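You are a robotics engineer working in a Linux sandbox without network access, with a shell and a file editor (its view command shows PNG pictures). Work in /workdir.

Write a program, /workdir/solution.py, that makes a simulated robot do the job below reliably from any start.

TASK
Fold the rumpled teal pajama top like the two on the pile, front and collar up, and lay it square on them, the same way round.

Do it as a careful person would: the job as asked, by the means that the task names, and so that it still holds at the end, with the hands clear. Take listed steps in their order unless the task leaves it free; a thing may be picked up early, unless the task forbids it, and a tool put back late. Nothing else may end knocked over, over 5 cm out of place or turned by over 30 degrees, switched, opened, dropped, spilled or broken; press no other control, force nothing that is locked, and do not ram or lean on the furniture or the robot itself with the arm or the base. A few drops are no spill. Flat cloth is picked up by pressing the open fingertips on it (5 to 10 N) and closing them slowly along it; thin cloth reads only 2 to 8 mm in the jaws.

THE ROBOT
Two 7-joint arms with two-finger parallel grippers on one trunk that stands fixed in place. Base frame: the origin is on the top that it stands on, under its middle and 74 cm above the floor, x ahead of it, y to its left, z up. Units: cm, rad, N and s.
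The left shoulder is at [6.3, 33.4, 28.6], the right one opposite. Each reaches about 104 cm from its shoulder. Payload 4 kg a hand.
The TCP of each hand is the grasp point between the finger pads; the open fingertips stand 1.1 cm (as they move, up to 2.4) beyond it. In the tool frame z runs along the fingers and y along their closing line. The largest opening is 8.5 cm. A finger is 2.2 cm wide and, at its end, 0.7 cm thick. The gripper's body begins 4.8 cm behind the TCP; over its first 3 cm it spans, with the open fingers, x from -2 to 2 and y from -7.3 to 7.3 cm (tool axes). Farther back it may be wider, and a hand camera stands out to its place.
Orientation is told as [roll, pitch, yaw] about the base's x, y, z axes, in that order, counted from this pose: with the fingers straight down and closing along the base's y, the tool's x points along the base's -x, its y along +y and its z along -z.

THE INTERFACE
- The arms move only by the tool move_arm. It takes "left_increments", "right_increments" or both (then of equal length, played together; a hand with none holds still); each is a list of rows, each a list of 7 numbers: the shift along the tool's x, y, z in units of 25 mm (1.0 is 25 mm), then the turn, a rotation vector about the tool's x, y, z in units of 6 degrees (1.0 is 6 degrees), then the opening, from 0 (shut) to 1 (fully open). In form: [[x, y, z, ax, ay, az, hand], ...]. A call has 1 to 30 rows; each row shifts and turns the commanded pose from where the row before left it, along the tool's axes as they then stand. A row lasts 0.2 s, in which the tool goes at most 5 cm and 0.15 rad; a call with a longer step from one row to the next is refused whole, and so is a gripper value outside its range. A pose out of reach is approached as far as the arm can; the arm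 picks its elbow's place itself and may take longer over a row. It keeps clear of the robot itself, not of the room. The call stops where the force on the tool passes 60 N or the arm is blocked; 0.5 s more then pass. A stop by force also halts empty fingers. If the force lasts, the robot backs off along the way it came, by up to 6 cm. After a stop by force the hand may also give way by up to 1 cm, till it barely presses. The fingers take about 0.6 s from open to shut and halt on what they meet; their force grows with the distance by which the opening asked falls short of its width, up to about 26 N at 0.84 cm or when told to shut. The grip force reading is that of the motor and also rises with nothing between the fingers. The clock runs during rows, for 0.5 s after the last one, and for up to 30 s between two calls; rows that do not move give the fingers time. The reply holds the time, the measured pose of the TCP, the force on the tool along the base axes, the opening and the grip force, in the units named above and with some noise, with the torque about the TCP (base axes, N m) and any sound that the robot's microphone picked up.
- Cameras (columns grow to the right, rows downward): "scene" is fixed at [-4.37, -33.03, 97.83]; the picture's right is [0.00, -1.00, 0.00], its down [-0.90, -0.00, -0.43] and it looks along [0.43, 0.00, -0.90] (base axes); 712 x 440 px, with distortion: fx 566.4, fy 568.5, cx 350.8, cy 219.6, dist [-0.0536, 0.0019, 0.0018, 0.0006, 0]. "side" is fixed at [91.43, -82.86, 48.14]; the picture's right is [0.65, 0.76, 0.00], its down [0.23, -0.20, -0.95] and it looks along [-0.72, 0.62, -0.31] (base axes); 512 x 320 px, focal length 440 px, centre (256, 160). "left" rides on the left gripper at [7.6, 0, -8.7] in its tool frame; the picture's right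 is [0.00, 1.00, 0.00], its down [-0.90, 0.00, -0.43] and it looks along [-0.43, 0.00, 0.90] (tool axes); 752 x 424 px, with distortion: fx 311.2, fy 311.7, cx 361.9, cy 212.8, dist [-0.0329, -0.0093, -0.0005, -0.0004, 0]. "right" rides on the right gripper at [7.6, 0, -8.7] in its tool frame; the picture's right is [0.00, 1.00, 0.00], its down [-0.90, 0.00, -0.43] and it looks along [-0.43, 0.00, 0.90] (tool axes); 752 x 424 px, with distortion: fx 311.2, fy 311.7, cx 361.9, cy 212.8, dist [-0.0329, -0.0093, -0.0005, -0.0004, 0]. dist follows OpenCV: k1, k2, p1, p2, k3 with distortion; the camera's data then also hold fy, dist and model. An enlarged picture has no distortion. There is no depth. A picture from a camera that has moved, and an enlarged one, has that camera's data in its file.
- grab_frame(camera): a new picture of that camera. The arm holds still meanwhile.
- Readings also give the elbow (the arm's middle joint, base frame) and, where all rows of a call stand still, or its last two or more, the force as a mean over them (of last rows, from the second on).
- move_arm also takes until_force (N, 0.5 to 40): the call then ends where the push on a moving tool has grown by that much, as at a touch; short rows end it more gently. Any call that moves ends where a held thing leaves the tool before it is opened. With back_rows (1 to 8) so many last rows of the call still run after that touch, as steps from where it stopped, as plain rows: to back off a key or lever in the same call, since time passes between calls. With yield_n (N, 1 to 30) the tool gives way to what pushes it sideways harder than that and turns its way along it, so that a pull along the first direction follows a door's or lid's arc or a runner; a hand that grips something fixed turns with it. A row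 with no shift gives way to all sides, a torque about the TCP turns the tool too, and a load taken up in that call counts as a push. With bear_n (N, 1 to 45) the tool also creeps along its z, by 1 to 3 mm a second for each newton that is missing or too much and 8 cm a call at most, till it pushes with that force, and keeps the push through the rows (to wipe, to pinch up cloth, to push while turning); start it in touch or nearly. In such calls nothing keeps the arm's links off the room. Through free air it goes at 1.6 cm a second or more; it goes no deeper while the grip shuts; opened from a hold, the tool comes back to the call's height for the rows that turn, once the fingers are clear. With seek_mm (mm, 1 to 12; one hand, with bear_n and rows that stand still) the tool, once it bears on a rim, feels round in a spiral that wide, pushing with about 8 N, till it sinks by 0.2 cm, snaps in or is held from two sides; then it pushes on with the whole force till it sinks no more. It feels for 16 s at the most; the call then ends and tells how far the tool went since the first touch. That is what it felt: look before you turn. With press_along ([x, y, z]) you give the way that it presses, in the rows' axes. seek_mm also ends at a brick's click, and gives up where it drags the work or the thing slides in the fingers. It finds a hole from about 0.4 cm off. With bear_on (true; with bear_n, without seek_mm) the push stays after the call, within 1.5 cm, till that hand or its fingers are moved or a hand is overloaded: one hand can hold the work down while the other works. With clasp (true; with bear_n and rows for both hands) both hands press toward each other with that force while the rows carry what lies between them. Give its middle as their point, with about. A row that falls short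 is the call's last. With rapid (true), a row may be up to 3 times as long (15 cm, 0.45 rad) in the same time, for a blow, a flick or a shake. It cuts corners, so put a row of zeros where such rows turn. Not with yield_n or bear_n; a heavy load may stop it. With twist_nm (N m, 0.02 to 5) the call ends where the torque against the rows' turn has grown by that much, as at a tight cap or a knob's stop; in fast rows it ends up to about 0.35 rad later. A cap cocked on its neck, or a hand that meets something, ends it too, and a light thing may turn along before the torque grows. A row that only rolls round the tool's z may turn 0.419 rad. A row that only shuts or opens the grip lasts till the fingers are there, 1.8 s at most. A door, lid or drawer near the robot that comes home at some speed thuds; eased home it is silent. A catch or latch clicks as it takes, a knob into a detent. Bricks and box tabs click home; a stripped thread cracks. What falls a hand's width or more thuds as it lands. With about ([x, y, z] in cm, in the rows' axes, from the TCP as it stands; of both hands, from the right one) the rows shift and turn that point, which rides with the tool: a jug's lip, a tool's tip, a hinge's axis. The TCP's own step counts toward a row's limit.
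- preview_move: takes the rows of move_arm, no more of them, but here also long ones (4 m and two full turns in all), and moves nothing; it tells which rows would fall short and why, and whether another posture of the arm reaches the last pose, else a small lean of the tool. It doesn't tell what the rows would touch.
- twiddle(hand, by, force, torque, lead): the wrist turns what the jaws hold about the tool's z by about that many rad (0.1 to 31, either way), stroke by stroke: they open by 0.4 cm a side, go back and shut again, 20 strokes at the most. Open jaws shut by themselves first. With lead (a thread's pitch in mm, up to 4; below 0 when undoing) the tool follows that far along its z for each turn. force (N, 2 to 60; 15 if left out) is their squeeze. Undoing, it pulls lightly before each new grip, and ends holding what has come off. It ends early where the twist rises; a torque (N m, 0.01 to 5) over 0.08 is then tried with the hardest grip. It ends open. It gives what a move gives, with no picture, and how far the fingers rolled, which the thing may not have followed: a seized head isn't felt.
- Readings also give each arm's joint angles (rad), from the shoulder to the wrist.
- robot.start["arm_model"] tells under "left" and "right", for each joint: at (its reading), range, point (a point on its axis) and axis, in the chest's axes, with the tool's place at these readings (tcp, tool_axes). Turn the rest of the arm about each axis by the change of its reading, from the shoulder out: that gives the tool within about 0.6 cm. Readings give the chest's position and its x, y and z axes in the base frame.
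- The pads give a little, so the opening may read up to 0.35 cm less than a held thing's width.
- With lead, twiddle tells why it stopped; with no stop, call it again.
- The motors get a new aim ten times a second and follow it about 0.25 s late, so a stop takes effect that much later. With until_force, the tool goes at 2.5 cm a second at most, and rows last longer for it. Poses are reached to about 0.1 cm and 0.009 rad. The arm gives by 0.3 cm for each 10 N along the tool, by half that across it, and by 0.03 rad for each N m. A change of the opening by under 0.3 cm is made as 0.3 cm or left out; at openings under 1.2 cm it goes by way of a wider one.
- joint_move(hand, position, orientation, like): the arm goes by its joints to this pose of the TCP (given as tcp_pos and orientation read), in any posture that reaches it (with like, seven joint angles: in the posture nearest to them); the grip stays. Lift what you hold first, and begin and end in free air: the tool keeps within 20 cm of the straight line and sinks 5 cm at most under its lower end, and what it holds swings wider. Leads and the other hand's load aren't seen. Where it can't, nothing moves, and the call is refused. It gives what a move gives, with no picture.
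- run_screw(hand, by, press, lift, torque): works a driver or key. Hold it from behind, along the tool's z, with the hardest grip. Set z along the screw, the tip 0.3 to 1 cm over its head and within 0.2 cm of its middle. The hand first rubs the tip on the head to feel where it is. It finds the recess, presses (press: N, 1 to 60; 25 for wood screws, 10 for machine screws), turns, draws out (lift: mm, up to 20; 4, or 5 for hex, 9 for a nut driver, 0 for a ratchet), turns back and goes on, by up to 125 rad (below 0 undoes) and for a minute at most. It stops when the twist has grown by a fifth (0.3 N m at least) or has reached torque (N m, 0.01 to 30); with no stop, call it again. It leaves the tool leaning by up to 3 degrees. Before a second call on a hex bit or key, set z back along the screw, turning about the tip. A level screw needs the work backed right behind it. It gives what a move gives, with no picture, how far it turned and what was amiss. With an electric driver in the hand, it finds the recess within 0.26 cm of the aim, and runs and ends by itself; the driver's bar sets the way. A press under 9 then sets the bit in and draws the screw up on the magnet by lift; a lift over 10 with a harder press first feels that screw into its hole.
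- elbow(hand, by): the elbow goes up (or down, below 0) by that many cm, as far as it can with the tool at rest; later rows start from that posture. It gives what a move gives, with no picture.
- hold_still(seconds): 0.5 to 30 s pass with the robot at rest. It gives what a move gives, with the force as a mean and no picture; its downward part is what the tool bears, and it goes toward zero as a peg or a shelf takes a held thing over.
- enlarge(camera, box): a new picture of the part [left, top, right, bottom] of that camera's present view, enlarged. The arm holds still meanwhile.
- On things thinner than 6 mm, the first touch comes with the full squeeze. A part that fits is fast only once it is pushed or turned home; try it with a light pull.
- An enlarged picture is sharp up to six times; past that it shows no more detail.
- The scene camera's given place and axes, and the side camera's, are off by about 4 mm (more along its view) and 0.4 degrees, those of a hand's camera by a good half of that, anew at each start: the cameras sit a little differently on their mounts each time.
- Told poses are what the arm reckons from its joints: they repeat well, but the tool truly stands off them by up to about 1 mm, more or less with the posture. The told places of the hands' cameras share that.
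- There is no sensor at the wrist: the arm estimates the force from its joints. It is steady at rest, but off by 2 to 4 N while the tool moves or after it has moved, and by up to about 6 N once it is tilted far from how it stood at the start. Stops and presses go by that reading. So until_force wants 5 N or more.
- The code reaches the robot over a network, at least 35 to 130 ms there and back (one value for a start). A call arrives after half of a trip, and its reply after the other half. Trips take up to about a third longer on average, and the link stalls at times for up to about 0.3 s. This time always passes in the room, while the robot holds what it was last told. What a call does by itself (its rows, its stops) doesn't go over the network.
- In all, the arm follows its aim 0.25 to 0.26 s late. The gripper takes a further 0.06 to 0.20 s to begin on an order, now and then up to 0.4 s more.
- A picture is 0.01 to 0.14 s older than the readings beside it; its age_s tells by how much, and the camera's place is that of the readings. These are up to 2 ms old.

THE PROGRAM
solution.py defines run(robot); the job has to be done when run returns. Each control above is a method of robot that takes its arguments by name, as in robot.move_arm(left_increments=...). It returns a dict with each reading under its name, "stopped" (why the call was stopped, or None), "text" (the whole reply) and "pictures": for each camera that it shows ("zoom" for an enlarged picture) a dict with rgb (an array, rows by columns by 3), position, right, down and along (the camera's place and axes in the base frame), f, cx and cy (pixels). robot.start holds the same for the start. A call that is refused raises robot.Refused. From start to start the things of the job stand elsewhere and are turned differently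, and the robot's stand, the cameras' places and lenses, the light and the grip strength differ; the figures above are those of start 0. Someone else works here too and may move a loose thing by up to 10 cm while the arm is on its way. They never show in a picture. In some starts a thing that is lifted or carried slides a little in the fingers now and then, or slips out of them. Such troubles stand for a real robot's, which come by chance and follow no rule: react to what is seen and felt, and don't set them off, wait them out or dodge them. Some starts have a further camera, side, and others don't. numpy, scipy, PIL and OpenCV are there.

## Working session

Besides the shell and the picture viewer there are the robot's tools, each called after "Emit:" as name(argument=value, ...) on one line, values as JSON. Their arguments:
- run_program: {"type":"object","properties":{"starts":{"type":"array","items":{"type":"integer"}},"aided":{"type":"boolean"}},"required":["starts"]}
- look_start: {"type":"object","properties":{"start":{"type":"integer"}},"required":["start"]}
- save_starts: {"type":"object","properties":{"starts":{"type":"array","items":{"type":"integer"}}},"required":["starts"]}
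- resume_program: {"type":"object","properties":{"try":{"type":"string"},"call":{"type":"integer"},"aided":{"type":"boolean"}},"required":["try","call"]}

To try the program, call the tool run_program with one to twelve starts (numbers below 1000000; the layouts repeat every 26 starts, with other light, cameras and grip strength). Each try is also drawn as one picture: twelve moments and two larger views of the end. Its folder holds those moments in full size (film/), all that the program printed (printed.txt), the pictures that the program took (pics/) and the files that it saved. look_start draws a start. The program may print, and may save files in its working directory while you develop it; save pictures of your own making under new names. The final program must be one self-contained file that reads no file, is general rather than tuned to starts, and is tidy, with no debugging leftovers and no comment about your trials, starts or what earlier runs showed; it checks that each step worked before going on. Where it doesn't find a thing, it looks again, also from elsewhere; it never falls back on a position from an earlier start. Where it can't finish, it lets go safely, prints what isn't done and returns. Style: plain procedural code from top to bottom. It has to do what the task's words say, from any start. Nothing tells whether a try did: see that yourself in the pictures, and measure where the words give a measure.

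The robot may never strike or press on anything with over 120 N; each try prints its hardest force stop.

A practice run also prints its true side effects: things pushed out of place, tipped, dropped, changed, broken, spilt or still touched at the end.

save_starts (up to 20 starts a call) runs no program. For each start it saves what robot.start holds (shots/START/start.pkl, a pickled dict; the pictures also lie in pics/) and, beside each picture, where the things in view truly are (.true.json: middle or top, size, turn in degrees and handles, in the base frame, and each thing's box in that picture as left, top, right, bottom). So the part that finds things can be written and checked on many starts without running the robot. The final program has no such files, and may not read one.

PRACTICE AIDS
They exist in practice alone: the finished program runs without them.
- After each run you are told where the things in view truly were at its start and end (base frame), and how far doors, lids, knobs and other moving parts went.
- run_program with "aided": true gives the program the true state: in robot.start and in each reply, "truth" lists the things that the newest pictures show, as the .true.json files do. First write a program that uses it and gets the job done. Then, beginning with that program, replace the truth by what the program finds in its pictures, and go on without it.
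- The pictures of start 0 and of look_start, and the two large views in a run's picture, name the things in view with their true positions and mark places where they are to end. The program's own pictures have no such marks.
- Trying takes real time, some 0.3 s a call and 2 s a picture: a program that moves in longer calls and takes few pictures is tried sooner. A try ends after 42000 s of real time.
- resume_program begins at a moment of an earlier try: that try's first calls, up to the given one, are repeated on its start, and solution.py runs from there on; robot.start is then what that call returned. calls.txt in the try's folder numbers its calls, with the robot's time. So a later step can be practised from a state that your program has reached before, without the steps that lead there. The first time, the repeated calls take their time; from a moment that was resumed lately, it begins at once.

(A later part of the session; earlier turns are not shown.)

```bash
cd /workdir/dev; cat steps.py
```

```text
from plan import *
#---
LIFTS, LIFTS_TO_FOLD = 90, 4


def locate_pile(rig, pictures):
    """Looks closely at the likeliest places in the pictures until one is the pile."""
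    ruled_out = ~rig.table
    for _ in range(3):
        near = spot_pile(pictures, rig.table, ruled_out)
        if check_pile(rig, near):
            return True
        ruled_out = ruled_out | (norm(GRID - near, axis=2) < 18)
    return False


def check_pile(rig, near):
    for shift in (0, 8):
        pile = find_pile(snap(rig, near + shift * way(angle(near) + 90), 45), rig.table, near)
        note(rig, "pile", near, pile, rig.robot.pile)  #dbg
        if pile is not None:
            set_pile(rig, pile)
            return True
    return False


def follow_pile(rig):
    """Looks whether the pile is still in its place, and for its new one if it isn't."""
    return check_pile(rig, rig.pile[:2]) or locate_pile(rig, survey(rig, AHEAD))


def search(rig, z=0.4):
    """Finds the top where it should be, or else anywhere on the table. Notes too if the pile shows in another place."""
    top = look(rig, rig.expected, z)
    for spots in (AHEAD, BEHIND):
        if top is None:
            glimpse = find_top(survey(rig, spots), rig.table, z)
            top = glimpse and look(rig, glimpse.middle, z)
    if top:
        rig.expected = top.middle
        pile = find_pile(top.picture, rig.table, rig.pile[:2])
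        if pile is not None and norm(pile[:2] - rig.pile[:2]) > 2 and sample(top.field, at(pile, line(box(*FOLDED)))).min() > 1:
            check_pile(rig, pile[:2])
    return top


def lay(rig, grips, frame, across, hang, depth):
    """Lifts the cloth by the grips, lets it hang and draws it out on the table so that it trails along the frame."""
    paths, turn = lay_paths({hand: point + into * depth for hand, (point, into) in grips.items()}, frame, across, hang)
    closing = frame[2] + (90 if len(grips) == 1 else 0)
    turns = {hand: nearest(closing - angle(grips[hand][1]), turn) for hand in grips}
    note(rig, "lay", {h: g[0] for h, g in grips.items()}, frame, list(across.values()), hang, "turn", np.array(list(turns.values())))  #dbg
    if not pinch(rig, grips, depth, turns):
        return False
    paths = {h: [np.array([*point[:3], rig.pose[h][3] + turns[h] * point[3], 0]) for point in paths[h]] for h in grips}
    done = carry(rig, paths, dict.fromkeys(grips, -way(frame[2])), 3.5 if depth else 0)
    rig.used.append(frame)
    rig.expected = at(frame, [0, 20]) if done else np.mean([rig.pose[hand][:2] for hand in grips], 0)
    rig.released = [rig.pose[hand][:2] for hand in grips] if done else []
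    return done


def corner_grip(rig, top, corner):
    """The grip that closes across the cloth a little way in from a corner, where the fingers have room."""
    into = inward(top, corner)[0]
    points = corner + np.outer(np.arange(2.2, 7, 0.5), into)
    return points[np.argmax(sample(rig.finger_room, points) > 1.2)], way(angle(into) + 90)


def grip_edge(rig, top, start, direction):
    """Where a line from inside the cloth leaves it, or else where the fingers run out of room."""
    points = line([start, edge_along(top, start, direction)], 0.1)
    free = points[sample(rig.finger_room, points) > 0]
    return free[-1] if len(free) else points[-1]


def taking_cost(rig, grips):
    points = np.array([point for point, _ in grips.values()])
    return choose_leans(grip_points(grips), level=True)[1] + 0.7 * shortfall(rig.finger_room, points, 1.5)


def lay_by_hem(rig, top, frame):
    """Lays the top out front down by the two ends of its hem. False if they can't be taken."""
    flip = -1 if shows_print(top, frame, WHALE) else 1
    plans = []
    for hands in (HANDS, HANDS[::-1]):
        sides = dict(zip(hands, (-HEM_GRIP, HEM_GRIP)))
        grips = {h: (grip_edge(rig, top, at(frame, [a, 9]), -way(frame[2])), way(frame[2])) for h, a in sides.items()}
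        taking = taking_cost(rig, grips)
        if taking < 5:
            across = {h: flip * a * 1.02 for h, a in sides.items()}
            cost, place = plan_work(rig, grips, across)
            note(rig, "hem option", hands, flip, taking, cost, place)  #dbg
            plans.append((cost + taking, cost, grips, place, across))
    if plans:
        _, cost, grips, place, across = min(plans, key=lambda plan: plan[0])
        rig.good_enough = max(rig.good_enough, cost + 2) + 1
        lay(rig, grips, place, across, 43, bite(rig, 2.3))
    return bool(plans)


def is_fresh(rig, point):
    return all(norm(point - old) > 12 for old in rig.released)


def far_corners(rig, top):
    return [(p, q) for p, q in combinations(corners(top), 2) if norm(p - q) > 40 and (is_fresh(rig, p) or is_fresh(rig, q))]


def sleeve_ends(top, frame):
    p, q = (top.rim[np.argmax(within(frame, top.rim) @ [side, 0.7])] for side in (1, -1))
    return [(p, q)] if norm(p - q) > 27 else []


def lay_by_ends(rig, top, pairs):
    """Stretches the top between the best of the pairs of corners and draws it out. False if none can be taken."""
    options = []
    for pair in pairs:
        for hands in (HANDS, HANDS[::-1]):
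            grips = {hand: corner_grip(rig, top, p) for hand, p in zip(hands, pair)}
            taking = taking_cost(rig, grips)
            if taking < 5:
                options.append((taking - norm(pair[0] - pair[1]) + sum(15 * inward(top, p)[1] - 3 * cuff_likeness(top, p) for p in pair), grips))
    if not options:
        return False
    grips = min(options, key=lambda option: option[0])[1]
    half = min(norm(grips["left"][0] - grips["right"][0]) + 2.5, 44.5) / 2
    shape = np.vstack([line(box(44, 4), 8), line(box(30, 32), 8) + [0, 17], line(box(12, 15), 8) + [0, 17]])
    sides = [{"left": -s * half, "right": s * half} for s in (1, -1)]
    plans = [(*plan_lay(rig, grips, across, 41, shape, [(-HEM_GRIP, 33), (HEM_GRIP, 33)]), across) for across in sides]
    _, place, across = min(plans, key=lambda plan: plan[0])
    lay(rig, grips, place, across, 41, 0)
    return True


def lay_by_corner(rig, top):
    """Lifts the top by its most pointed corner and trails it out, which untwists it and brings another corner to the far end."""
    options = []
    for corner in corners(top):
        pointed = 0.5 * norm(corner - top.middle) - 25 * inward(top, corner)[1] + 8 * cuff_likeness(top, corner)
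        taking, hand = min((taking_cost(rig, {hand: corner_grip(rig, top, corner)}), hand) for hand in HANDS)
        tried = 12 * (not is_fresh(rig, corner)) + 4 * sum(norm(corner - point) < 7 for point in rig.missed) ** 2
        options.append((taking + max(taking - 2, 0) * 2 + tried - pointed, {hand: corner_grip(rig, top, corner)}))
    grips = min(options, key=lambda option: option[0])[1]
    across = dict.fromkeys(grips, 0)
    shape = np.vstack([line([(-10, 46), (-10, 22), (0, 0), (10, 22), (10, 46), (-10, 46)], 7), [(0, 24), (0, 36)]])
    _, place = plan_lay(rig, grips, across, 53, shape, [(0, -2), (0, 47)])
    lay(rig, grips, place, across, 53, 0)


def sleeves_out(rig, top, frame):
    """True if each sleeve lies out from the body, or has no room to."""
    return all((side * within(frame, top.rim)[:, 0]).max() > 18 or cramped(rig, frame, side) for side in (1, -1))


def free_sleeves(rig, top, frame):
    """Lifts the chest by the sleeves' upper edges, so that their tucked ends drop out, and draws it flat again. False if they can't be taken."""
    ahead, grips = way(frame[2]), []
    for side in (1, -1):
        edge, out = at(frame, SLEEVE_TOP * [side, 1]), way(frame[2] - side * 15)
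        on_cloth = np.cumprod(sample(top.field, edge - 2 * out) < 0).sum()
        grips.append((grip_edge(rig, top, edge[max(on_cloth - 7, 0)] - 2 * out, out), -out))
    hands = share(grips)[1]
    possible = taking_cost(rig, dict(zip(hands, grips))) < 2.5 and not any(cramped(rig, frame, side) for side in (1, -1))
    if possible and pinch(rig, dict(zip(hands, grips)), bite(rig, 2.3), dict.fromkeys(hands, 0)):
        paths = {hand: [shifted(rig.pose[hand], b * ahead, z)[:5] for b, z in ((-2, 7), (-6, 13), (-1, 6), (2, 1))] for hand in hands}
        carry(rig, paths, {hand: way(frame[2] - side * 30) for hand, side in zip(hands, (1, -1))})
    return possible


def spread_out(rig):
    """Works the top until it lies flat, front down and with room to be folded. Its outline and frame, or None."""
    hem_lays = stretches = tugs = 0
    while True:
        top = search(rig)
        if top is None:
            return None
        hem = None if hem_lays and area(top.mask) < 900 else find_hem(top)
        flat = None if hem is None else flat_frame(top, hem)
        placed = flat is not None and not shows_print(top, flat, WHALE) and work_cost(rig, flat) < rig.good_enough
        note(rig, "STATE mid", top.middle, 0.5, "area", area(top.mask), "hem", hem, *([] if hem is None else ["misfit", misfit(top.field, HEM, hem), misfit(top.field, SHOULDERS, hem), "reach", within(hem, top.rim)[:, 0].min(), within(hem, top.rim)[:, 0].max(), "cramped", cramped(rig, hem, -1), cramped(rig, hem, 1), "print", shows_print(top, hem, WHALE), "flat", flat is not None, placed]))  #dbg
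        ready = placed and sleeves_out(rig, top, flat)
        if ready and (tugs or rig.lifts_left <= 0):
            return top, flat
        if rig.lifts_left <= 0:
            return None
        rig.lifts_left -= 1
        chest = find_chest(top) if hem is None else hem
        if chest is None and not hem_lays:
            hem = find_hem(top, half=True)
        note(rig, "chest", chest, "hem", hem)  #dbg
        opening_up = stretches == 0 or stretches < 3 and area(top.mask) > 780
        if placed and tugs < 3 and rig.misses < 2 and free_sleeves(rig, top, flat):
            tugs += 1
        elif ready:
            return top, flat
        elif hem is not None and rig.misses < 2 and hem_lays < 3 and lay_by_hem(rig, top, hem):
            hem_lays, tugs = hem_lays + (not rig.misses), 0
        elif chest is not None and rig.misses < 4 and stretches < 5 and lay_by_ends(rig, top, sleeve_ends(top, chest)):
            hem_lays, stretches = 0, stretches + (not rig.misses)
        elif opening_up and rig.misses < 3 and lay_by_ends(rig, top, far_corners(rig, top)):
            hem_lays, stretches = 0, stretches + (not rig.misses)
        else:
            lay_by_corner(rig, top)
            hem_lays = stretches = 0


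def turn_over(rig, grips, ends, turns, heights, onward, depth, pull=0):
    """Takes two edges, draws them back by `pull` and brings them over in arcs to their ends [x, y, z]."""
    hands = share(grips, [ends])[1]
    if not pinch(rig, dict(zip(hands, grips)), depth, dict(zip(hands, turns))):
        return False
    paths = {}
    for hand, end, turn, height in zip(hands, ends, turns, heights):
        start = shifted(rig.pose[hand], -pull * onward, min(pull, 1.5))
        paths[hand] = [shifted(rig.pose[hand], -onward, 1)[:5], start[:5]] if pull else []
        paths[hand] += [np.array([*(start[:2] + (end[:2] - start[:2]) * (1 - np.cos(t)) / 2),
                                  start[2] + (end[2] - start[2]) * t / np.pi + height * np.sin(t), start[3] + turn * t / np.pi, 0])
                        for t in np.linspace(0, np.pi, 8)[1:]]
    return carry(rig, paths, dict.fromkeys(hands, onward))


def fold_side(rig, top, frame, side):
    """Folds one side and its sleeve over the back, by the hem's corner and the sleeve's end."""
    over = -side * way(frame[2] - 90)
    depth = bite(rig, 2.3)
    hem = grip_edge(rig, top, at(frame, [side * 12, 2.2]), -over)
    sleeve = side * within(frame, edge_along(top, at(frame, [0, 28.7]), -over))[0]
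    cuff = grip_edge(rig, top, at(frame, [side * 12, np.interp(sleeve, [17, 19], [33, 28.7])]), -over)
    most = np.clip(12 * (side * within(frame, cuff)[0] - 19.5), 0, 20)
    slant = np.clip(nearest(angle(inward(top, cuff, 2.3)[0]) - angle(over), 0, 360), -most, most)
    into = way(angle(over) + slant)
    (hem_a, hem_b), (cuff_a, cuff_b) = within(frame, np.array([hem + depth * over, cuff + depth * into])) * [side, 1]
    ends = [(2 * FOLD_LINE - hem_a, hem_b, 1.4), (max(2 * FOLD_LINE + 1 - cuff_a, -2.5), cuff_b, 1.5)]
    ends = [np.array([*at(frame, [side * a, b]), z]) for a, b, z in ends]
    note(rig, "side", side, hem_a, hem_b, cuff_a, cuff_b, slant)  #dbg
    return turn_over(rig, [(hem, over), (cuff, into)], ends, (0, -2 * slant), (3.5, 0.6 * (cuff_a - FOLD_LINE) + 1), over, depth)


def draw_aside(rig, top, frame, side):
    """Draws the top away from the pile by its folded side."""
    out, depth = side * way(frame[2] - 90), bite(rig, 2.3)
    edges = [edge_along(top, at(frame, [0, b]), out) for b in (5, 33)]
    ends = [np.array([*(edge + (ASIDE - depth) * out), 1.2]) for edge in edges]
    return turn_over(rig, [(edge, -out) for edge in edges], ends, (0, 0), (1, 1), out, depth)


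def fold_across(rig, top, frame, pull):
    """Brings the collar end over the hem, so that the front faces up."""
    back, depth = -way(frame[2]), bite(rig, 4)
    edges = [grip_edge(rig, top, at(frame, [a, 35]), -back) for a in (-COLLAR_GRIP, COLLAR_GRIP)]
    ends = [np.array([*at(frame, [a, 2 * CROSS_LINE + pull + depth - b]), 1.8]) for a, b in within(frame, np.array(edges))]
    return turn_over(rig, [(edge, back) for edge in edges], ends, (0, 0), (14.5, 14.5), back, depth, pull)


def side_edge(side, folded):
    return line([(side * FOLD_LINE, 38), (side * FOLD_LINE, 1)] if side in folded else [(side * 15.9, 20), (side * 15.4, 1)])


def fold(rig, top, frame):
    """Makes the three folds, checking each. The frame of the folded top, or None."""
    first = min((1, -1), key=lambda side: cramped(rig, frame, side))
    folded, roomy, rig.misses = [], cramped(rig, frame, -first) < 2, 0
    while rig.misses < 5:
        if len(folded) == 2:
            pull = plan_cross(rig, frame)[1]
            note(rig, "cross", pull)  #dbg
            fold_across(rig, top, frame, pull)
            if not rig.misses:
                return stack_at(frame, pull)
        elif folded and not roomy:
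            draw_aside(rig, top, frame, first)
            if not rig.misses:
                roomy, frame = True, np.array([*at(frame, [first * ASIDE, 0]), frame[2]])
        else:
            side = -first if folded else first
            fold_side(rig, top, frame, side)
            folded += [] if rig.misses else [side]
        top = look(rig, at(frame, [0, 21]), 0.6)
        if top is None:
            return None
        rig.expected = top.middle
        edges = [side_edge(side, folded) for side in (1, -1) if folded != [side]]
        frame = fit(top.field, np.vstack(edges + [line([(-8, 0), (8, 0)]), COLLAR]), frame)
        note(rig, "FOLDED mid", top.middle, 0.6, folded, frame, *[-sample(top.field, at(frame, side_edge(s, folded)))[::9] for s in (1, -1)])  #dbg
        if max(misfit(top.field, side_edge(side, folded), frame) for side in (1, -1)) > 1.7:
            return None
    rig.avoided.append(frame)
    rig.misses = rig.good_enough = 0
    return None


def see_stack(rig, guess):
    """The folded top's outline, frame and size, how far its collar is off its middle, and its worst flaw as a part of what is allowed.

    None if it has come apart."""
    z = 1.2 + support(rig, guess[:2])
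    top = look(rig, guess[:2], z, 45)
    if top is None:
        return None
    rig.expected = top.middle
    shape = line(box(1, 1), 0.05)
    fits = [fit_box(top, [*top.middle, guess[2] + turn], FOLDED) for turn in (0, -25, 25)]
    frame, size = min(fits, key=lambda found: misfit(top.field, shape * found[1], found[0]))
    frame[:2], size[1] = at(frame, [0, NECK_RISE / 2]), size[1] + NECK_RISE
    sticking_out = (abs(within(frame, top.rim)) - size / 2).max()
    shifts = [(a, b + size[1] / 2 - 42.5) for a in np.arange(-3, 3.1, 0.25) for b in np.arange(-1.5, 1.6, 0.25)]
    collar = min(shifts, key=lambda shift: misfit(top.field, COLLAR + shift, frame))[0]
    note(rig, "STACK mid", top.middle, z, frame, size, "out", sticking_out, "on pile", within(rig.pile, frame[:2]), nearest(frame[2] - rig.pile[2], 0, 360), "collar", collar)  #dbg
    extent = np.ptp(within(frame, top.rim), axis=0)
    unsquare = 1 - cv2.contourArea(top.rim.astype(np.float32)) / extent.prod()
    flaw = max(*abs(size - FOLDED) / 2.5, *abs(extent - FOLDED) / 2.5, sticking_out / 1.5, abs(collar) / 2.3, unsquare / 0.175)
    note(rig, "flaw", flaw, extent, unsquare)  #dbg
    if flaw < 1.5 and shows_print(top, frame, range(-6, -1)):
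        return SimpleNamespace(top=top, frame=frame, size=size, collar=collar, flaw=flaw)
    return None


def smooth(rig, hand):
    """Smooths the top on the pile: the fingers touch it along its middle and spread a little."""
    yaw = finger_yaw(hand, rig.pile, way(rig.pile[2] + 90))
    points = [np.array([*at(rig.pile, [0, b]), PILE_TOP + 0.8, yaw, 3]) for b in (-6.5, 0, 6.5)]
    poses = [np.array([*point, *choose_leans({hand: point}, level=True)[0][hand]]) for point in points]
    poses = [shifted(pose, rise=1.1 * np.sin(np.radians(norm(pose[5:])))) for pose in poses]
    touch = ((5, 3), (5, 3), (1.5, 3), (0, 3), (0, 3), (0, 6), (0, 6), (5, 6))
    if swing(rig, hand, shifted(poses[0], rise=HOVER)):
        play(rig, {hand: [shifted(pose, rise=rise, gap=gap) for pose in poses for rise, gap in touch]})
        play(rig, {hand: [shifted(rig.pose[hand], rise=7)]})


def tow(rig, stack, hand, edge, route):
    """Tows the folded top by the middle of one edge along a route, holding that edge high where it climbs the pile. Its likely frame."""
    lead, depth = stack.frame + [0, 0, edge], min(bite(rig, 2.3 if edge == 180 else 4.5), 5.5)
    balance = 0.55 + 0.2 * np.clip(stack.collar, -1.5, 1.5) if edge == 180 else 0.6 * np.sign(edge)
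    hitch = np.array([balance, AXLE + half_extent(stack.size, edge) - depth + 1.6])
    both_halves = 0.5 if edge != 180 and rig.misses < 2 else 0
    grip = (edge_along(stack.top, at(lead, [hitch[0], 5]), way(lead[2])), -way(lead[2]))
    if not pinch(rig, {hand: grip}, depth, {hand: route[:, 2].max() + route[:, 2].min() - 2 * route[0, 2]}, both_halves):
        return stack.frame
    yaw = rig.pose[hand][3] - route[0, 2]
    poses = line(route * [1, 1, 0.3], 2.5) / [1, 1, 0.3]
    points = at(poses, hitch)
    heights = np.interp(sample(rig.off_pile, points), [2.5, 6], [PILE_TOP + 1.5, 2.5])
    ground, onward = support(rig, at(route[-1], [0, AXLE])), way(route[-1, 2])
    lowering = [(0, 2)]
    if ground:
        lowering = [(3.5, CLIMB), (1, 5), (0, 2)]
        left, rim = norm(points - points[-1], axis=1), 2 * half_extent(FOLDED, edge) - 1
        heights = np.maximum(heights, np.interp(left, [8, rim - 4, rim, rim + 5], [ground + CLIMB, 14, 12, 2.5]))[left > 4.5]
    path = [np.array([*point, z, yaw + pose[2], 0]) for point, z, pose in zip(points, heights, poses)]
    path += [np.array([*(points[-1] - short * onward), ground + z, yaw + route[-1, 2], 0]) for short, z in lowering]
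    if carry(rig, {hand: path}, {hand: onward}, 0) and ground:
        smooth(rig, hand)
        return rig.pile
    heading = rig.pose[hand][3] - yaw
    return np.array([*(rig.pose[hand][:2] - (hitch[1] - AXLE + 1) * way(heading)), heading - edge])


def corner_errors(rig, frame, size):
    """How far each corner of the folded top is from that of the pile, across and along it."""
    return within(rig.pile, at(frame, box(*size))) - box(*FOLDED)


def square_up(rig, stack):
    """Pulls the edge that falls shortest of the pile's out to it, gripping off its middle to turn the top as well."""
    errors, sides, pulls = corner_errors(rig, stack.frame, FOLDED), np.diff(box(*stack.size), axis=0), []
    for k, normal in enumerate(np.array([(0, -1), (1, 0), (0, 1), (-1, 0)])):
        first, last = -errors[k:k + 2] @ normal
        part = np.clip(0.25 * (last - first) / max(first + last, 0.1), -0.2, 0.2)
        pulls.append(((first + last) / 2 + part * (last - first), at(stack.frame, part * sides[k]), at(stack.frame, normal) - stack.frame[:2]))
    amount, start, out = max(pulls, key=lambda pull: pull[0])
    grip = (edge_along(stack.top, start, out), -out)
    hand = min(HANDS, key=lambda h: choose_leans(grip_points({h: grip}), level=True)[1])
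    note(rig, "square", amount, within(stack.frame, grip[0]))  #dbg
    if pinch(rig, {hand: grip}, bite(rig, 2.5), {hand: 0}):
        carry(rig, {hand: [shifted(rig.pose[hand], out * (amount + extra), 1.2)[:5] for extra in (1.2, 0.3)]}, {hand: out}, 0)


def bring_to_pile(rig, frame):
    """Tows the folded top onto the pile. True if it then lies there neat and square, with a margin while many lifts are left."""
    pulls, allowed = 0, 0.85 if rig.lifts_left > 0.6 * LIFTS else 1
    for _ in range(9):
        if sample(rig.off_pile, at(frame, line(box(*FOLDED), 3))).min() > 0 and not support(rig, frame[:2]):
            follow_pile(rig)
        stack = see_stack(rig, frame)
        if stack is None:
            return False
        frame, error = stack.frame, abs(corner_errors(rig, stack.frame, stack.size)).max()
        note(rig, "error", error, rig.robot.pile)  #dbg
        if error > 5:
            _, hand, edge, route = plan_tow(rig, frame)
            note(rig, "tow", _, hand, edge, route.ravel())  #dbg
            frame = tow(rig, stack, hand, edge, route)
        elif error > 2.2 and pulls < 3:
            square_up(rig, stack)
            pulls += 1
        else:
            return error < 2.5 and stack.flaw < allowed
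    return False


def do_job(rig):
    """Returns what isn't done, or None."""
    pictures = []
    for spots in (AHEAD, BEHIND, AHEAD):
        pictures += survey(rig, spots)
        rig.table = find_table(pictures)
        if locate_pile(rig, pictures):
            break
    else:
        return "the pile was not found, so the top is not folded"
    glimpse = find_top(pictures, rig.table, 2)
    rig.expected = glimpse.middle if glimpse else rig.pile[:2]
    while rig.lifts_left > 3 * LIFTS_TO_FOLD:
        flat = spread_out(rig)
        if flat is None:
            return "the top could not be spread out, so it is not folded"
        frame = fold(rig, *flat)
        if frame is not None and bring_to_pile(rig, frame):
            return None
        rig.lifts_left -= LIFTS_TO_FOLD
    return "the top does not lie neatly folded on the pile"


def run(robot):
    rig = SimpleNamespace(robot=robot, reply=robot.start, misses=0, missed=[], lifts_left=LIFTS, released=[], used=[], avoided=[], good_enough=4,
                          pose={hand: read_pose(robot.start, hand, robot.start[hand + "_finger_gap"]) for hand in HANDS})
    try:
        undone = do_job(rig)
    except robot.Refused as refusal:
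        undone = f"the robot refused a move ({refusal}), so the top is not on the pile"
        for hand in HANDS:
            let_go(rig, [hand])
    print("Not done: " + undone if undone else "The top lies folded on the pile.")
```

```bash
cd /workdir/dev; cat plan.py; cat t30.py t26.py mock.py
```

```text
from act import *
#---
HALF = [(15.4, 0), (16, 24), (20, 24), (21.5, 32), (14, 38.8), (5.3, 42.5), (0, 41.4)]
FLAT = np.vstack([line(np.vstack([HALF, np.multiply(HALF[::-1], [-1, 1]), HALF[:1]]), 4), [(a, b) for a in (-6, 6) for b in (10, 20, 30)]])
HEM_GRIP, COLLAR_GRIP, FOLD_LINE, CROSS_LINE, STACK_MIDDLE = 13.6, 6.7, 9.25, 18.3, 6.5
ASIDE, AXLE, CLIMB = 6, 6.5, 9


def set_pile(rig, pile):
    """Notes the pile's place, and how far each cell is from it, from the robot's feet and from the table's edge."""
    rig.pile = pile
    rig.off_pile = distance(paint(at(pile, box(*FOLDED))))
    rig.off_feet = np.min([norm(GRID - foot, axis=2) for foot in FEET], 0) - 5
    rig.clear = np.minimum(rig.off_pile, rig.off_feet)
    rig.floor = np.minimum(-distance(rig.table), rig.off_feet)
    rig.room = np.minimum(rig.floor, rig.off_pile)
    rig.finger_room = np.maximum(np.minimum(rig.clear - 2.6, rig.floor - 0.7), np.minimum(-rig.off_pile - 1, 1.5))


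def shortfall(field, points, margin):
    return np.maximum(margin - sample(field, points), 0).max(-1)


def cramped(rig, frame, side):
    """How short of room one sleeve of the flat top is beside the pile."""
    return shortfall(rig.off_pile, at(frame, [(side * 20.5, 28.7), (side * 19, 41)]), 3)


def over_feet(frames, middle, size):
    """How deep the robot's feet would stand in a rectangle of each frame."""
    away = np.array(FEET) - at(frames, [0, middle])[..., None, :]
    across, along = (abs(np.sum(away * way(frames[..., None, 2] - turn), -1)) for turn in (90, 0))
    return np.maximum(np.minimum(size[0] / 2 - across, size[1] / 2 - along) + 4.5, 0).max(-1)


@lru_cache(maxsize=None)
def reach_map(hand, z):
    cells = GRID[4::9, 4::9]
    points = np.column_stack([cells.reshape(-1, 2), np.full(cells.size // 2, z)])
    cost = np.min([lean @ lean / 2000 + arm_shape(hand, points, lean[None])[0] for lean in LEANS[::5]], 0)
    return cv2.resize(cost.reshape(cells.shape[:2]), (9 * cells.shape[1], 9 * cells.shape[0]))


def reach(hand, points, z=1):
    """How hard it is for a hand to be at these points."""
    return sample(reach_map(hand, z), points)


def places(rig, runs):
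    """Frames all over the free part of the table, each with the length of a run that ends there."""
    cells = GRID[::9, ::9][rig.room[::9, ::9] > 0]
    cells = cells[(np.minimum(reach("left", cells), reach("right", cells)) < 6) & (cells[:, 0] > 0)]
    return np.array([[*cell, heading, run] for heading in range(-180, 180, 10) for cell in cells for run in runs])


def repeats(frames, earlier):
    """How many of the earlier frames each frame comes close to."""
    return sum(norm(frames[..., :2] - old[:2], axis=-1) + abs(nearest(frames[..., 2] - old[2], 0, 360)) / 4 < 10 for old in earlier)


def cheapest(rig, frames, rough, exact):
    """The best frame and its cost: the roughly best few of each heading are nudged into place and given their exact cost.

    A place that has been used again and again counts as worse."""
    def worn(frames):
        return 0.4 * np.clip(repeats(frames, rig.used) - 3, 0, 8)
    costs = rough(frames) + worn(frames)
    order = np.argsort(costs)
    short = np.concatenate([order[frames[order, 2] == heading][[0, 12]] for heading in np.unique(frames[:, 2])])
    nudges = np.mgrid[-3:4, -3:4, -3:4, 0:1].reshape(4, -1).T * [0.6, 0.6, 1.5, 0]
    best = [frame + nudges[np.argmin(rough(frame + nudges))] for frame in frames[short[np.argsort(costs[short])][:24]]]
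    return min(((exact(frame) + worn(frame), frame) for frame in best), key=lambda pair: pair[0])


def lay_paths(starts, frame, across, hang):
    """For each hand the points [x, y, z, part of the turn made] that lift the cloth, hang it and draw it out; and the turn."""
    middle, top = np.mean(list(starts.values()), 0), at(frame, [0, frame[3]])
    before = {hand: starts[hand] - middle for hand in starts}
    after = {hand: at(frame, [across[hand], 0]) - frame[:2] for hand in starts}
    turn = nearest(angle(after["left"]), 90, 360) - nearest(angle(before["left"]), 90, 360) if len(starts) == 2 else 0
    slack = max(hang - 4.6 - frame[3], 0)
    paths = {}
    for hand in starts:
        paths[hand] = []
        for part, rise in ((0, 0), (0.3, 0.55), (0.65, 0.95), (1, 1), (1, 1.002), (1, 1)):
            offset = way(angle(before[hand]) + part * turn) * (norm(before[hand]) * (1 - part) + norm(after[hand]) * part)
            centre = middle + (top - middle) * part
            centre[0] += max(30 - centre[0], 0) * np.sin(np.pi * part)
            paths[hand].append([*(centre + offset), 12 + (hang - 12) * rise, part])
        paths[hand] += [[*at(frame, [across[hand], b]), z, 1] for b, z in ((hang - 7.6 - slack, hang - 9), (3.4, 3 + slack), (0, 1))]
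    return {hand: np.array(path) for hand, path in paths.items()}, turn


def grip_points(grips):
    return {hand: np.array([*(edge + into), 0.2, angle(into) + 90]) for hand, (edge, into) in grips.items()}


def lay_effort(grips, frame, across, hang):
    """How far the arms are past their limits on the way, or the hanging cloth too near the mast."""
    paths, _ = lay_paths({hand: grip[0] for hand, grip in grips.items()}, frame, across, hang)
    costs = []
    for k in (0.5, 1, 1.5, 2, 2.5, 3, 6, 6.25, 6.5, 6.75, 7, 8):
        points = {hand: path[int(k)] + k % 1 * (path[int(k + 0.9)] - path[int(k)]) for hand, path in paths.items()}
        cloth = line([point[:2] for point in points.values()] * 2, 3)
        costs.append(choose_leans(points)[1] + max(8 - norm(cloth - BRACKET[:2], axis=1).min(), 0) * (k < 7))
    return 2 * max(costs) + 2 * np.mean(costs)


def lay_cost(rig, frames, across, hang):
    """A rough cost of drawing the cloth out to each of the frames."""
    run, cost = frames[:, 3:] * way(frames[:, 2]), 0
    for hand, a in across.items():
        cost += 2 * np.max([reach(hand, at(frames, [a, 0]) + part * run, 1 + part * 40) for part in (0, 0.25, 0.5, 0.75, 1)], 0)
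    if len(across) == 2:
        cost += np.maximum(-np.sign(across["right"]) * way(frames[:, 2])[:, 0] - 0.1, 0) * 6
    hanging = at(frames[:, None], [[a, 0] for a in (-8, 0, 8)]) + run[:, None]
    ends = at(frames[:, None], [[a, b] for a in across.values() for b in (2, -1)])
    cost += shortfall(rig.clear, ends, 3) + 0.1 * shortfall(rig.off_feet, ends, 13) + 0.3 * shortfall(rig.floor, ends, 0) + (hang + 4 - frames[:, 3]) ** 2 / 120
    return cost + 0.05 * shortfall(rig.room, hanging, 2) + np.maximum(12 - hanging[:, 1, 0], 0)


def plan_lay(rig, grips, across, hang, shape, later):
    """Where to draw the cloth out so that its likely shape has room and the two points `later` can be taken; and the cost."""
    def room(frames):
        length = shape[:, 1].max()
        cloth = at(frames[:, None], shape)
        off_table = (sample(rig.off_pile, cloth) < 1) | (sample(rig.floor, cloth) < -3)
        cost = 0.2 * shortfall(rig.room, cloth, 4) + 6 * len(grips) * off_table.mean(1)
        return cost + over_feet(frames, length / 2, (24, length)) + 0.5 * shortfall(rig.finger_room, at(frames[:, None], later), 4)

    def rough(frames):
        taking = np.minimum(*(reach(h, at(frames, later[0])) + reach(OTHER[h], at(frames, later[1])) for h in HANDS))
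        return room(frames) + taking + lay_cost(rig, frames, across, hang)

    def exact(frame):
        taking = share([(at(frame, point), way(frame[2] + 90 * len(grips))) for point in later])[0]
        return room(frame[None])[0] + taking + lay_cost(rig, frame[None], across, hang)[0] + lay_effort(grips, frame, across, hang)
    return cheapest(rig, places(rig, (hang + 4, hang - 4, hang - 10)), rough, exact)


def share(grips, ends=()):
    """The cost and the order of hands with which two grips are best taken, and carried to their ends."""
    def cost(hands):
        taking = choose_leans(grip_points(dict(zip(hands, grips))), level=True)[1]
        return taking + sum(choose_leans(dict(zip(hands, pair)))[1] for pair in ends)
    return min((cost(hands), hands) for hands in (HANDS, HANDS[::-1]))


def fold_effort(frame):
    """How hard the sleeves and the two side folds are on the arms with the top lying flat at a frame."""
    cost = 0
    for side in (1, -1):
        grips = [(at(frame, [side * a, b]), way(frame[2] + side * 90)) for a, b in ((15.4, 2.2), (20.5, 28.7))]
        cost += share(grips, [[np.array([*at(frame, [side * a, b]), 2]) for a, b in ((2, 2.2), (-1, 29))]])[0]
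    return cost + 0.5 * min(share([(at(frame, [a, 37]), -way(frame[2])) for a in (-16.5, 16.5)])[0], 4)


def cross_room(rig, frames, pull):
    """How short of room the last fold is at each frame, if the cloth is first pulled that far by its collar."""
    fingers = at(frames[:, None], [(side * COLLAR_GRIP, b + pull) for b in (-5, -9, 40) for side in (1, -1)])
    return shortfall(rig.clear, fingers, 3) + 0.3 * shortfall(rig.floor, fingers[:, :2], 1) + pull / 20


def plan_cross(rig, frame):
    """The cost of the last fold, and how far to pull the cloth before it."""
    grips = [(at(frame, [side * COLLAR_GRIP, 42]), -way(frame[2])) for side in (1, -1)]
    plans = []
    for pull in range(0, 21, 4):
        room = cross_room(rig, frame[None], pull)[0]
        if not plans or room < min(plans)[0]:
            over = [[np.array([*at(frame, [side * COLLAR_GRIP, b + pull]), z]) for side in (1, -1)] for b, z in ((39, 2), (18, 16), (-6, 2))]
            plans.append((room + 0.5 * share(grips, over)[0], pull))
    return min(plans)


def fold_room(rig, frames):
    """How far the flat top at each frame, or the fingers that take its edges, would be short of room."""
    fingers = at(frames[:, None], [(s * a, b) for s in (1, -1) for a, b in ((16, 2.2), (20.5, 28.7), (COLLAR_GRIP, 42.3), (HEM_GRIP, -1))])
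    cloth = at(frames[:, None], FLAT)
    body = cloth[:, abs(FLAT[:, 0]) < 17]
    cost = shortfall(rig.clear, body, 0.5) + shortfall(rig.floor, body, -0.5) + 0.1 * shortfall(rig.room, cloth, 5) + over_feet(frames, 19, (30, 43))
    cost += shortfall(rig.off_feet, fingers, 2.6) + 0.5 * shortfall(rig.floor, fingers, 0) + 0.3 * shortfall(rig.off_pile, fingers, 4.5)
    return cost + 0.2 * shortfall(rig.room, fingers, 4.5) + 1.5 * repeats(frames, rig.avoided)


def stack_at(frame, pull):
    return np.array([*at(frame, [0, STACK_MIDDLE + pull]), frame[2] + 180])


def half_extent(size, edge):
    return size[1] / 2 if edge == 180 else size[0] / 2


def path_effort(hand, points, z):
    """How far the arm is past its limits at worst along a path, on which its lean can change only gradually."""
    worst, lean = 0, None
    for point in line(points, 6):
        excess = arm_shape(hand, np.array([*point, z]), LEANS)[0]
        jump = 0 if lean is None else np.maximum(norm(LEANS - lean, axis=1) - 14, 0)
        best = np.argmin(excess + jump + np.sum(LEANS**2, 1) / 2000)
        worst, lean = max(worst, excess[best]), LEANS[best]
    return worst


def tow_route(rig, stack, goal, edge, climbing):
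    """The cheapest way to tow the folded top by the middle of one edge: its cost, the hand and the poses of the axle.

    Towed cloth trails like a cart with its axle behind its middle, so a route is made of turns about that axle and straight runs."""
    lead, aim = stack[2] + edge, goal[2] + edge
    first, last = stack[:2] - AXLE * way(lead), goal[:2] - AXLE * way(aim)
    half = half_extent(FOLDED, edge)
    runs = np.repeat([2 * half + 10, 2 * half + 4, 2 * half, 1.2 * half, 0.5 * half, 1], 81)
    turning = last - runs[:, None] * way(aim)
    via = (first + turning) / 2 + np.tile(np.mgrid[-4:5, -4:5].reshape(2, -1).T * 7.0, (6, 1))
    out = nearest(angle(via - first), lead, 360)
    on = nearest(angle(turning - via), out, 360)
    end = nearest(aim, on, 360)
    keys = [(first, lead), (first, out), (via, out), (via, on), (turning, on), (turning, end), (last, end)]
    keys = np.stack([np.column_stack([np.broadcast_to(p, via.shape), np.broadcast_to(h, len(via))]) for p, h in keys], 1)
    poses = np.concatenate([np.linspace(keys[:, k], keys[:, k + 1], 7, axis=1)[:, 1:] for k in range(6)], 1)
    frames = np.dstack([at(poses, [0, AXLE]), poses[..., 2] - edge])
    cloth = at(frames[:, :, None], line(box(*FOLDED), 12))
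    steps = np.diff(keys, axis=1)
    cost = (0.3 * shortfall(rig.floor, cloth, 0) + over_feet(frames, 0, FOLDED) ** 2 / 2).max(1)
    cost += abs(steps[..., 2]).sum(1) / 100 + norm(steps[..., :2], axis=2).sum(1) / 100
    off_line = abs(within(np.array([*last, aim]), poses[..., :2])[..., 0]) / 6 + abs(poses[..., 2] - poses[:, -1:, 2]) / 20
    astray = np.clip(off_line - 0.8, 0, 1) if climbing else 1
    cost += 0.5 * np.max(astray * shortfall(rig.off_pile, cloth, 0), 1)
    hitch = at(poses, [0, AXLE + half - 2])
    raised = np.clip((2 * half + 4 - norm(hitch - hitch[:, -1:], axis=2)) / 4, 0, 1)
    turns_raised = np.sum(abs(np.diff(poses[..., 2], prepend=lead)) * raised, 1)
    cost += climbing * (abs(steps[:, 4, 2]) * np.exp(-runs / 15) + turns_raised) / 15 + (0 if edge == 180 else 1.5)
    plans = []
    for hand in HANDS:
        round_the_back = abs(np.diff(angle(hitch - SHOULDER[hand][:2]))).max(1) > 180
        costs = cost + reach(hand, hitch).max(1) + 20 * round_the_back
        best = np.argmin(costs)
        plans.append((costs[best] + path_effort(hand, hitch[best, ::5], 5), hand, keys[best]))
    return min(plans, key=lambda plan: plan[0])


def plan_tow(rig, stack):
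    """The cost of getting the folded top onto the pile, and the first tow of it: the hand, the edge and the route."""
    plans = []
    for edge in (180, 90, -90):
        stage = np.array([*(rig.pile[:2] - (2 * half_extent(FOLDED, edge) + 4) * way(rig.pile[2] + edge)), rig.pile[2]])
        if edge != 180 and sample(rig.floor, stage[None, :2])[0] < 5:
            continue
        cost, hand, route = tow_route(rig, stack, rig.pile, edge, True)
        plans.append((cost, hand, edge, route))
        staged = norm(stack[:2] - stage[:2]) < 5 and abs(nearest(stack[2] - stage[2], 0, 360)) < 15
        if min(plan[0] for plan in plans) > 3.5 and not staged:
            rest = tow_route(rig, stage, rig.pile, edge, True)[0] + 0.7
            for other in (180, 90, -90):
                cost, hand, route = tow_route(rig, stack, stage, other, False)
                plans.append((cost + rest, hand, other, route))
    return min(plans, key=lambda plan: plan[0])


def work_cost(rig, frame):
    cross, pull = plan_cross(rig, frame)
    return 2 * fold_room(rig, frame[None])[0] + 0.5 * fold_effort(frame) + cross + 0.5 * plan_tow(rig, stack_at(frame, pull))[0]


def plan_work(rig, grips, across):
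    """Where to lay the top out by its hem so that it can be folded and towed to the pile; and the cost."""
    def hems(frames):
        return np.column_stack([at(frames, [0, -2.3]), frames[:, 2]])

    def rough(frames):
        flats = hems(frames)
        cost = 2 * fold_room(rig, flats) + np.min([cross_room(rig, flats, pull) for pull in (0, 8, 16)], 0)
        for a, b in (((15, 2), (20, 30)), ((-15, 2), (-20, 30)), ((-7, 41), (7, 41))):
            cost += 0.5 * np.minimum(*(reach(h, at(flats, a)) + reach(OTHER[h], at(flats, b)) for h in HANDS))
        return cost + 0.5 * lay_cost(rig, frames, across, 43) + abs(nearest(frames[:, 2] + 180 - rig.pile[2], 0, 360)) / 150
    return cheapest(rig, places(rig, (47, 42)), rough, lambda frame: work_cost(rig, hems(frame[None])[0]) + 0.5 * lay_effort(grips, frame, across, 43))
from t26 import *
world(2);t=utop('058_132',281,286);f=flat_frame(t,find_hem(t));rig.good_enough=30;rig.lifts_left=5;rig.expected=t.middle
steps.look=lambda *a:t
r=spread_out(rig);L=[utop('058_132',k,z=.6) for k in (654,654,663)];steps.look=lambda *a:L.pop(0)
print(fold(rig,*r))
from mock import *
import mock,viz,sys
W=pickle.load(open('worlds.pkl','rb'))
def utop(run,*ks,z=.4): return find_top([viz.load(glob.glob('/workdir/runs/%s/pics/%03d_*.png'%(run.replace('_','_start'),k))[0]) for k in ks],rig.table,z)
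def world(k): rig.table=W[k][0];set_pile(rig,W[k][1])
if __name__=='__main__':
    world(2)
    import act,plan
    _play=act.play
    def play(rig,poses):
        print('   play',{h:p[-1] for h,p in poses.items()});return _play(rig,poses)
    act.play=play
    _ch=plan.cheapest
    def ch(*a):
        r=_ch(*a);print('   cheapest',r);return r
    plan.cheapest=ch
    for k in (96,445,544):
        t=utop('058_132',k);lay_by_hem(rig,t,find_hem(t))
    act.play=_play
    for k in (165,259,305):
        t=utop('058_132',k);f=flat_frame(t,find_hem(t));print(k,f,'work',work_cost(rig,f),fold_room(rig,f[None]),fold_effort(f));rig.used=[]
        lay_by_ends(rig,t,sleeve_ends(t,f));rig.released=[];lay_by_corner(rig,t)
        for s in (0,3,6,9):
            g=np.array([*at(f,[s,0]),f[2]]);grips=[(at(g,[-a,b]),way(g[2]-90)) for a,b in ((15.4,2.2),(17,31))]
            c=plan_cross(rig,g);tw=plan_tow(rig,stack_at(g,c[1]))
            print('   shift',s,'left fold',share(grips,[[np.array([*at(g,[-a,b]),2]) for a,b in ((2,2.2),(1,31))]]),'room',sample(rig.finger_room,np.array([p for p,_ in grips])),'cross',c,'tow',tw[:3],
             'drag',share([(at(f,[9.3,b]),way(f[2]+90)) for b in (5,33)],[[np.array([*at(g,[11.3,b]),2]) for b in (5,33)]]))
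import pickle,glob,time
import steps
from steps import *
np.set_printoptions(suppress=True,linewidth=200,precision=1)
class Fake:
    class Refused(Exception): pass
    pile=None
    def __init__(s):
        s.P={'left':np.array([30,40,35.]),'right':np.array([30,-40,35.])};s.R={h:DOWN.copy() for h in HANDS};s.g={h:8.5 for h in HANDS};s.start=s.reply();s.rows=0
    def say(s,*a): print(*a)
    def reply(s):
        r={'stopped':None,'text':''}
        for h in HANDS: r.update({h+'_tcp_pos':s.P[h],h+'_orientation':Rotation.from_matrix(s.R[h]@DOWN).as_euler('xyz'),h+'_finger_gap':max(s.g[h],.4),h+'_grasp_force':20,h+'_joint angles':[0]*7})
        return r
    def joint_move(s,hand,position,orientation,like): s.P[hand]=np.array(position);s.R[hand]=Rotation.from_euler('xyz',orientation).as_matrix()@DOWN;return s.reply()
    def move_arm(s,**k):
        for n,rows in k.items():
            h=n.split('_')[0];assert len(rows)<=30
            for r in rows:
                assert norm(r[:3])*2.5<=5 and norm(r[3:6])*6<=8.6,r
                s.P[h]=s.P[h]+s.R[h]@r[:3]*2.5;s.R[h]=s.R[h]@Rotation.from_rotvec(np.array(r[3:6])*6,degrees=True).as_matrix();s.g[h]=r[6]*8.5
        s.rows+=len(rows);return s.reply()
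T,F=pickle.load(open('/workdir/dev/worlds.pkl','rb'))[1]
robot=Fake();rig=SimpleNamespace(robot=robot,reply=robot.start,misses=0,missed=[],released=[],avoided=[],used=[],stretches=0,good_enough=4,table=T,pose={h:read_pose(robot.start,h,8.5) for h in HANDS});set_pile(rig,F)
def top_of(f,z=.4): return find_top([pickle.load(open(glob.glob('/workdir/runs/'+f)[0],'rb'))[0]],T,z)
def timed(name,f,*a):
    t=time.time();robot.rows=0;r=f(rig,*a);print('==',name,r,'%.1fs'%(time.time()-t),robot.rows,'rows');return r
if __name__=='__main__':
    timed('corner',lay_by_corner,top_of('017_start1/p06*') or top_of('017_start1/p05*'))
    rig.released=[];t=top_of('009_start1/p01*');timed('ends',lay_by_ends,t,far_corners(rig,t))
    t=top_of('009_start18/p02*');timed('hem',lay_by_hem,t,find_hem(t));timed('sleeves',lay_by_ends,t,sleeve_ends(t,find_hem(t)))
    t=top_of('010_start18/p03*');fr=find_hem(t)
    for s in (1,-1): timed('side',fold_side,t,fr,s)
    for p in (0,8): timed('cross',fold_across,t,fr,p);print(within(fr,rig.pose['left'][:2]))
    steps.look=lambda *a:top_of('015_start18/p02*',1.5)
    S=see_stack(rig,stack_at(fr,0));c,h,e,route=plan_tow(rig,S.frame);timed('tow',tow,S,h,e,route);timed('sq',square_up,S);print(F,within(F,rig.pose[h][:2]))
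    robot.grab_frame=lambda camera:{'pictures':{camera:None}};timed('snap',snap,np.array([-14,-7.]));print(rig.pose)
```

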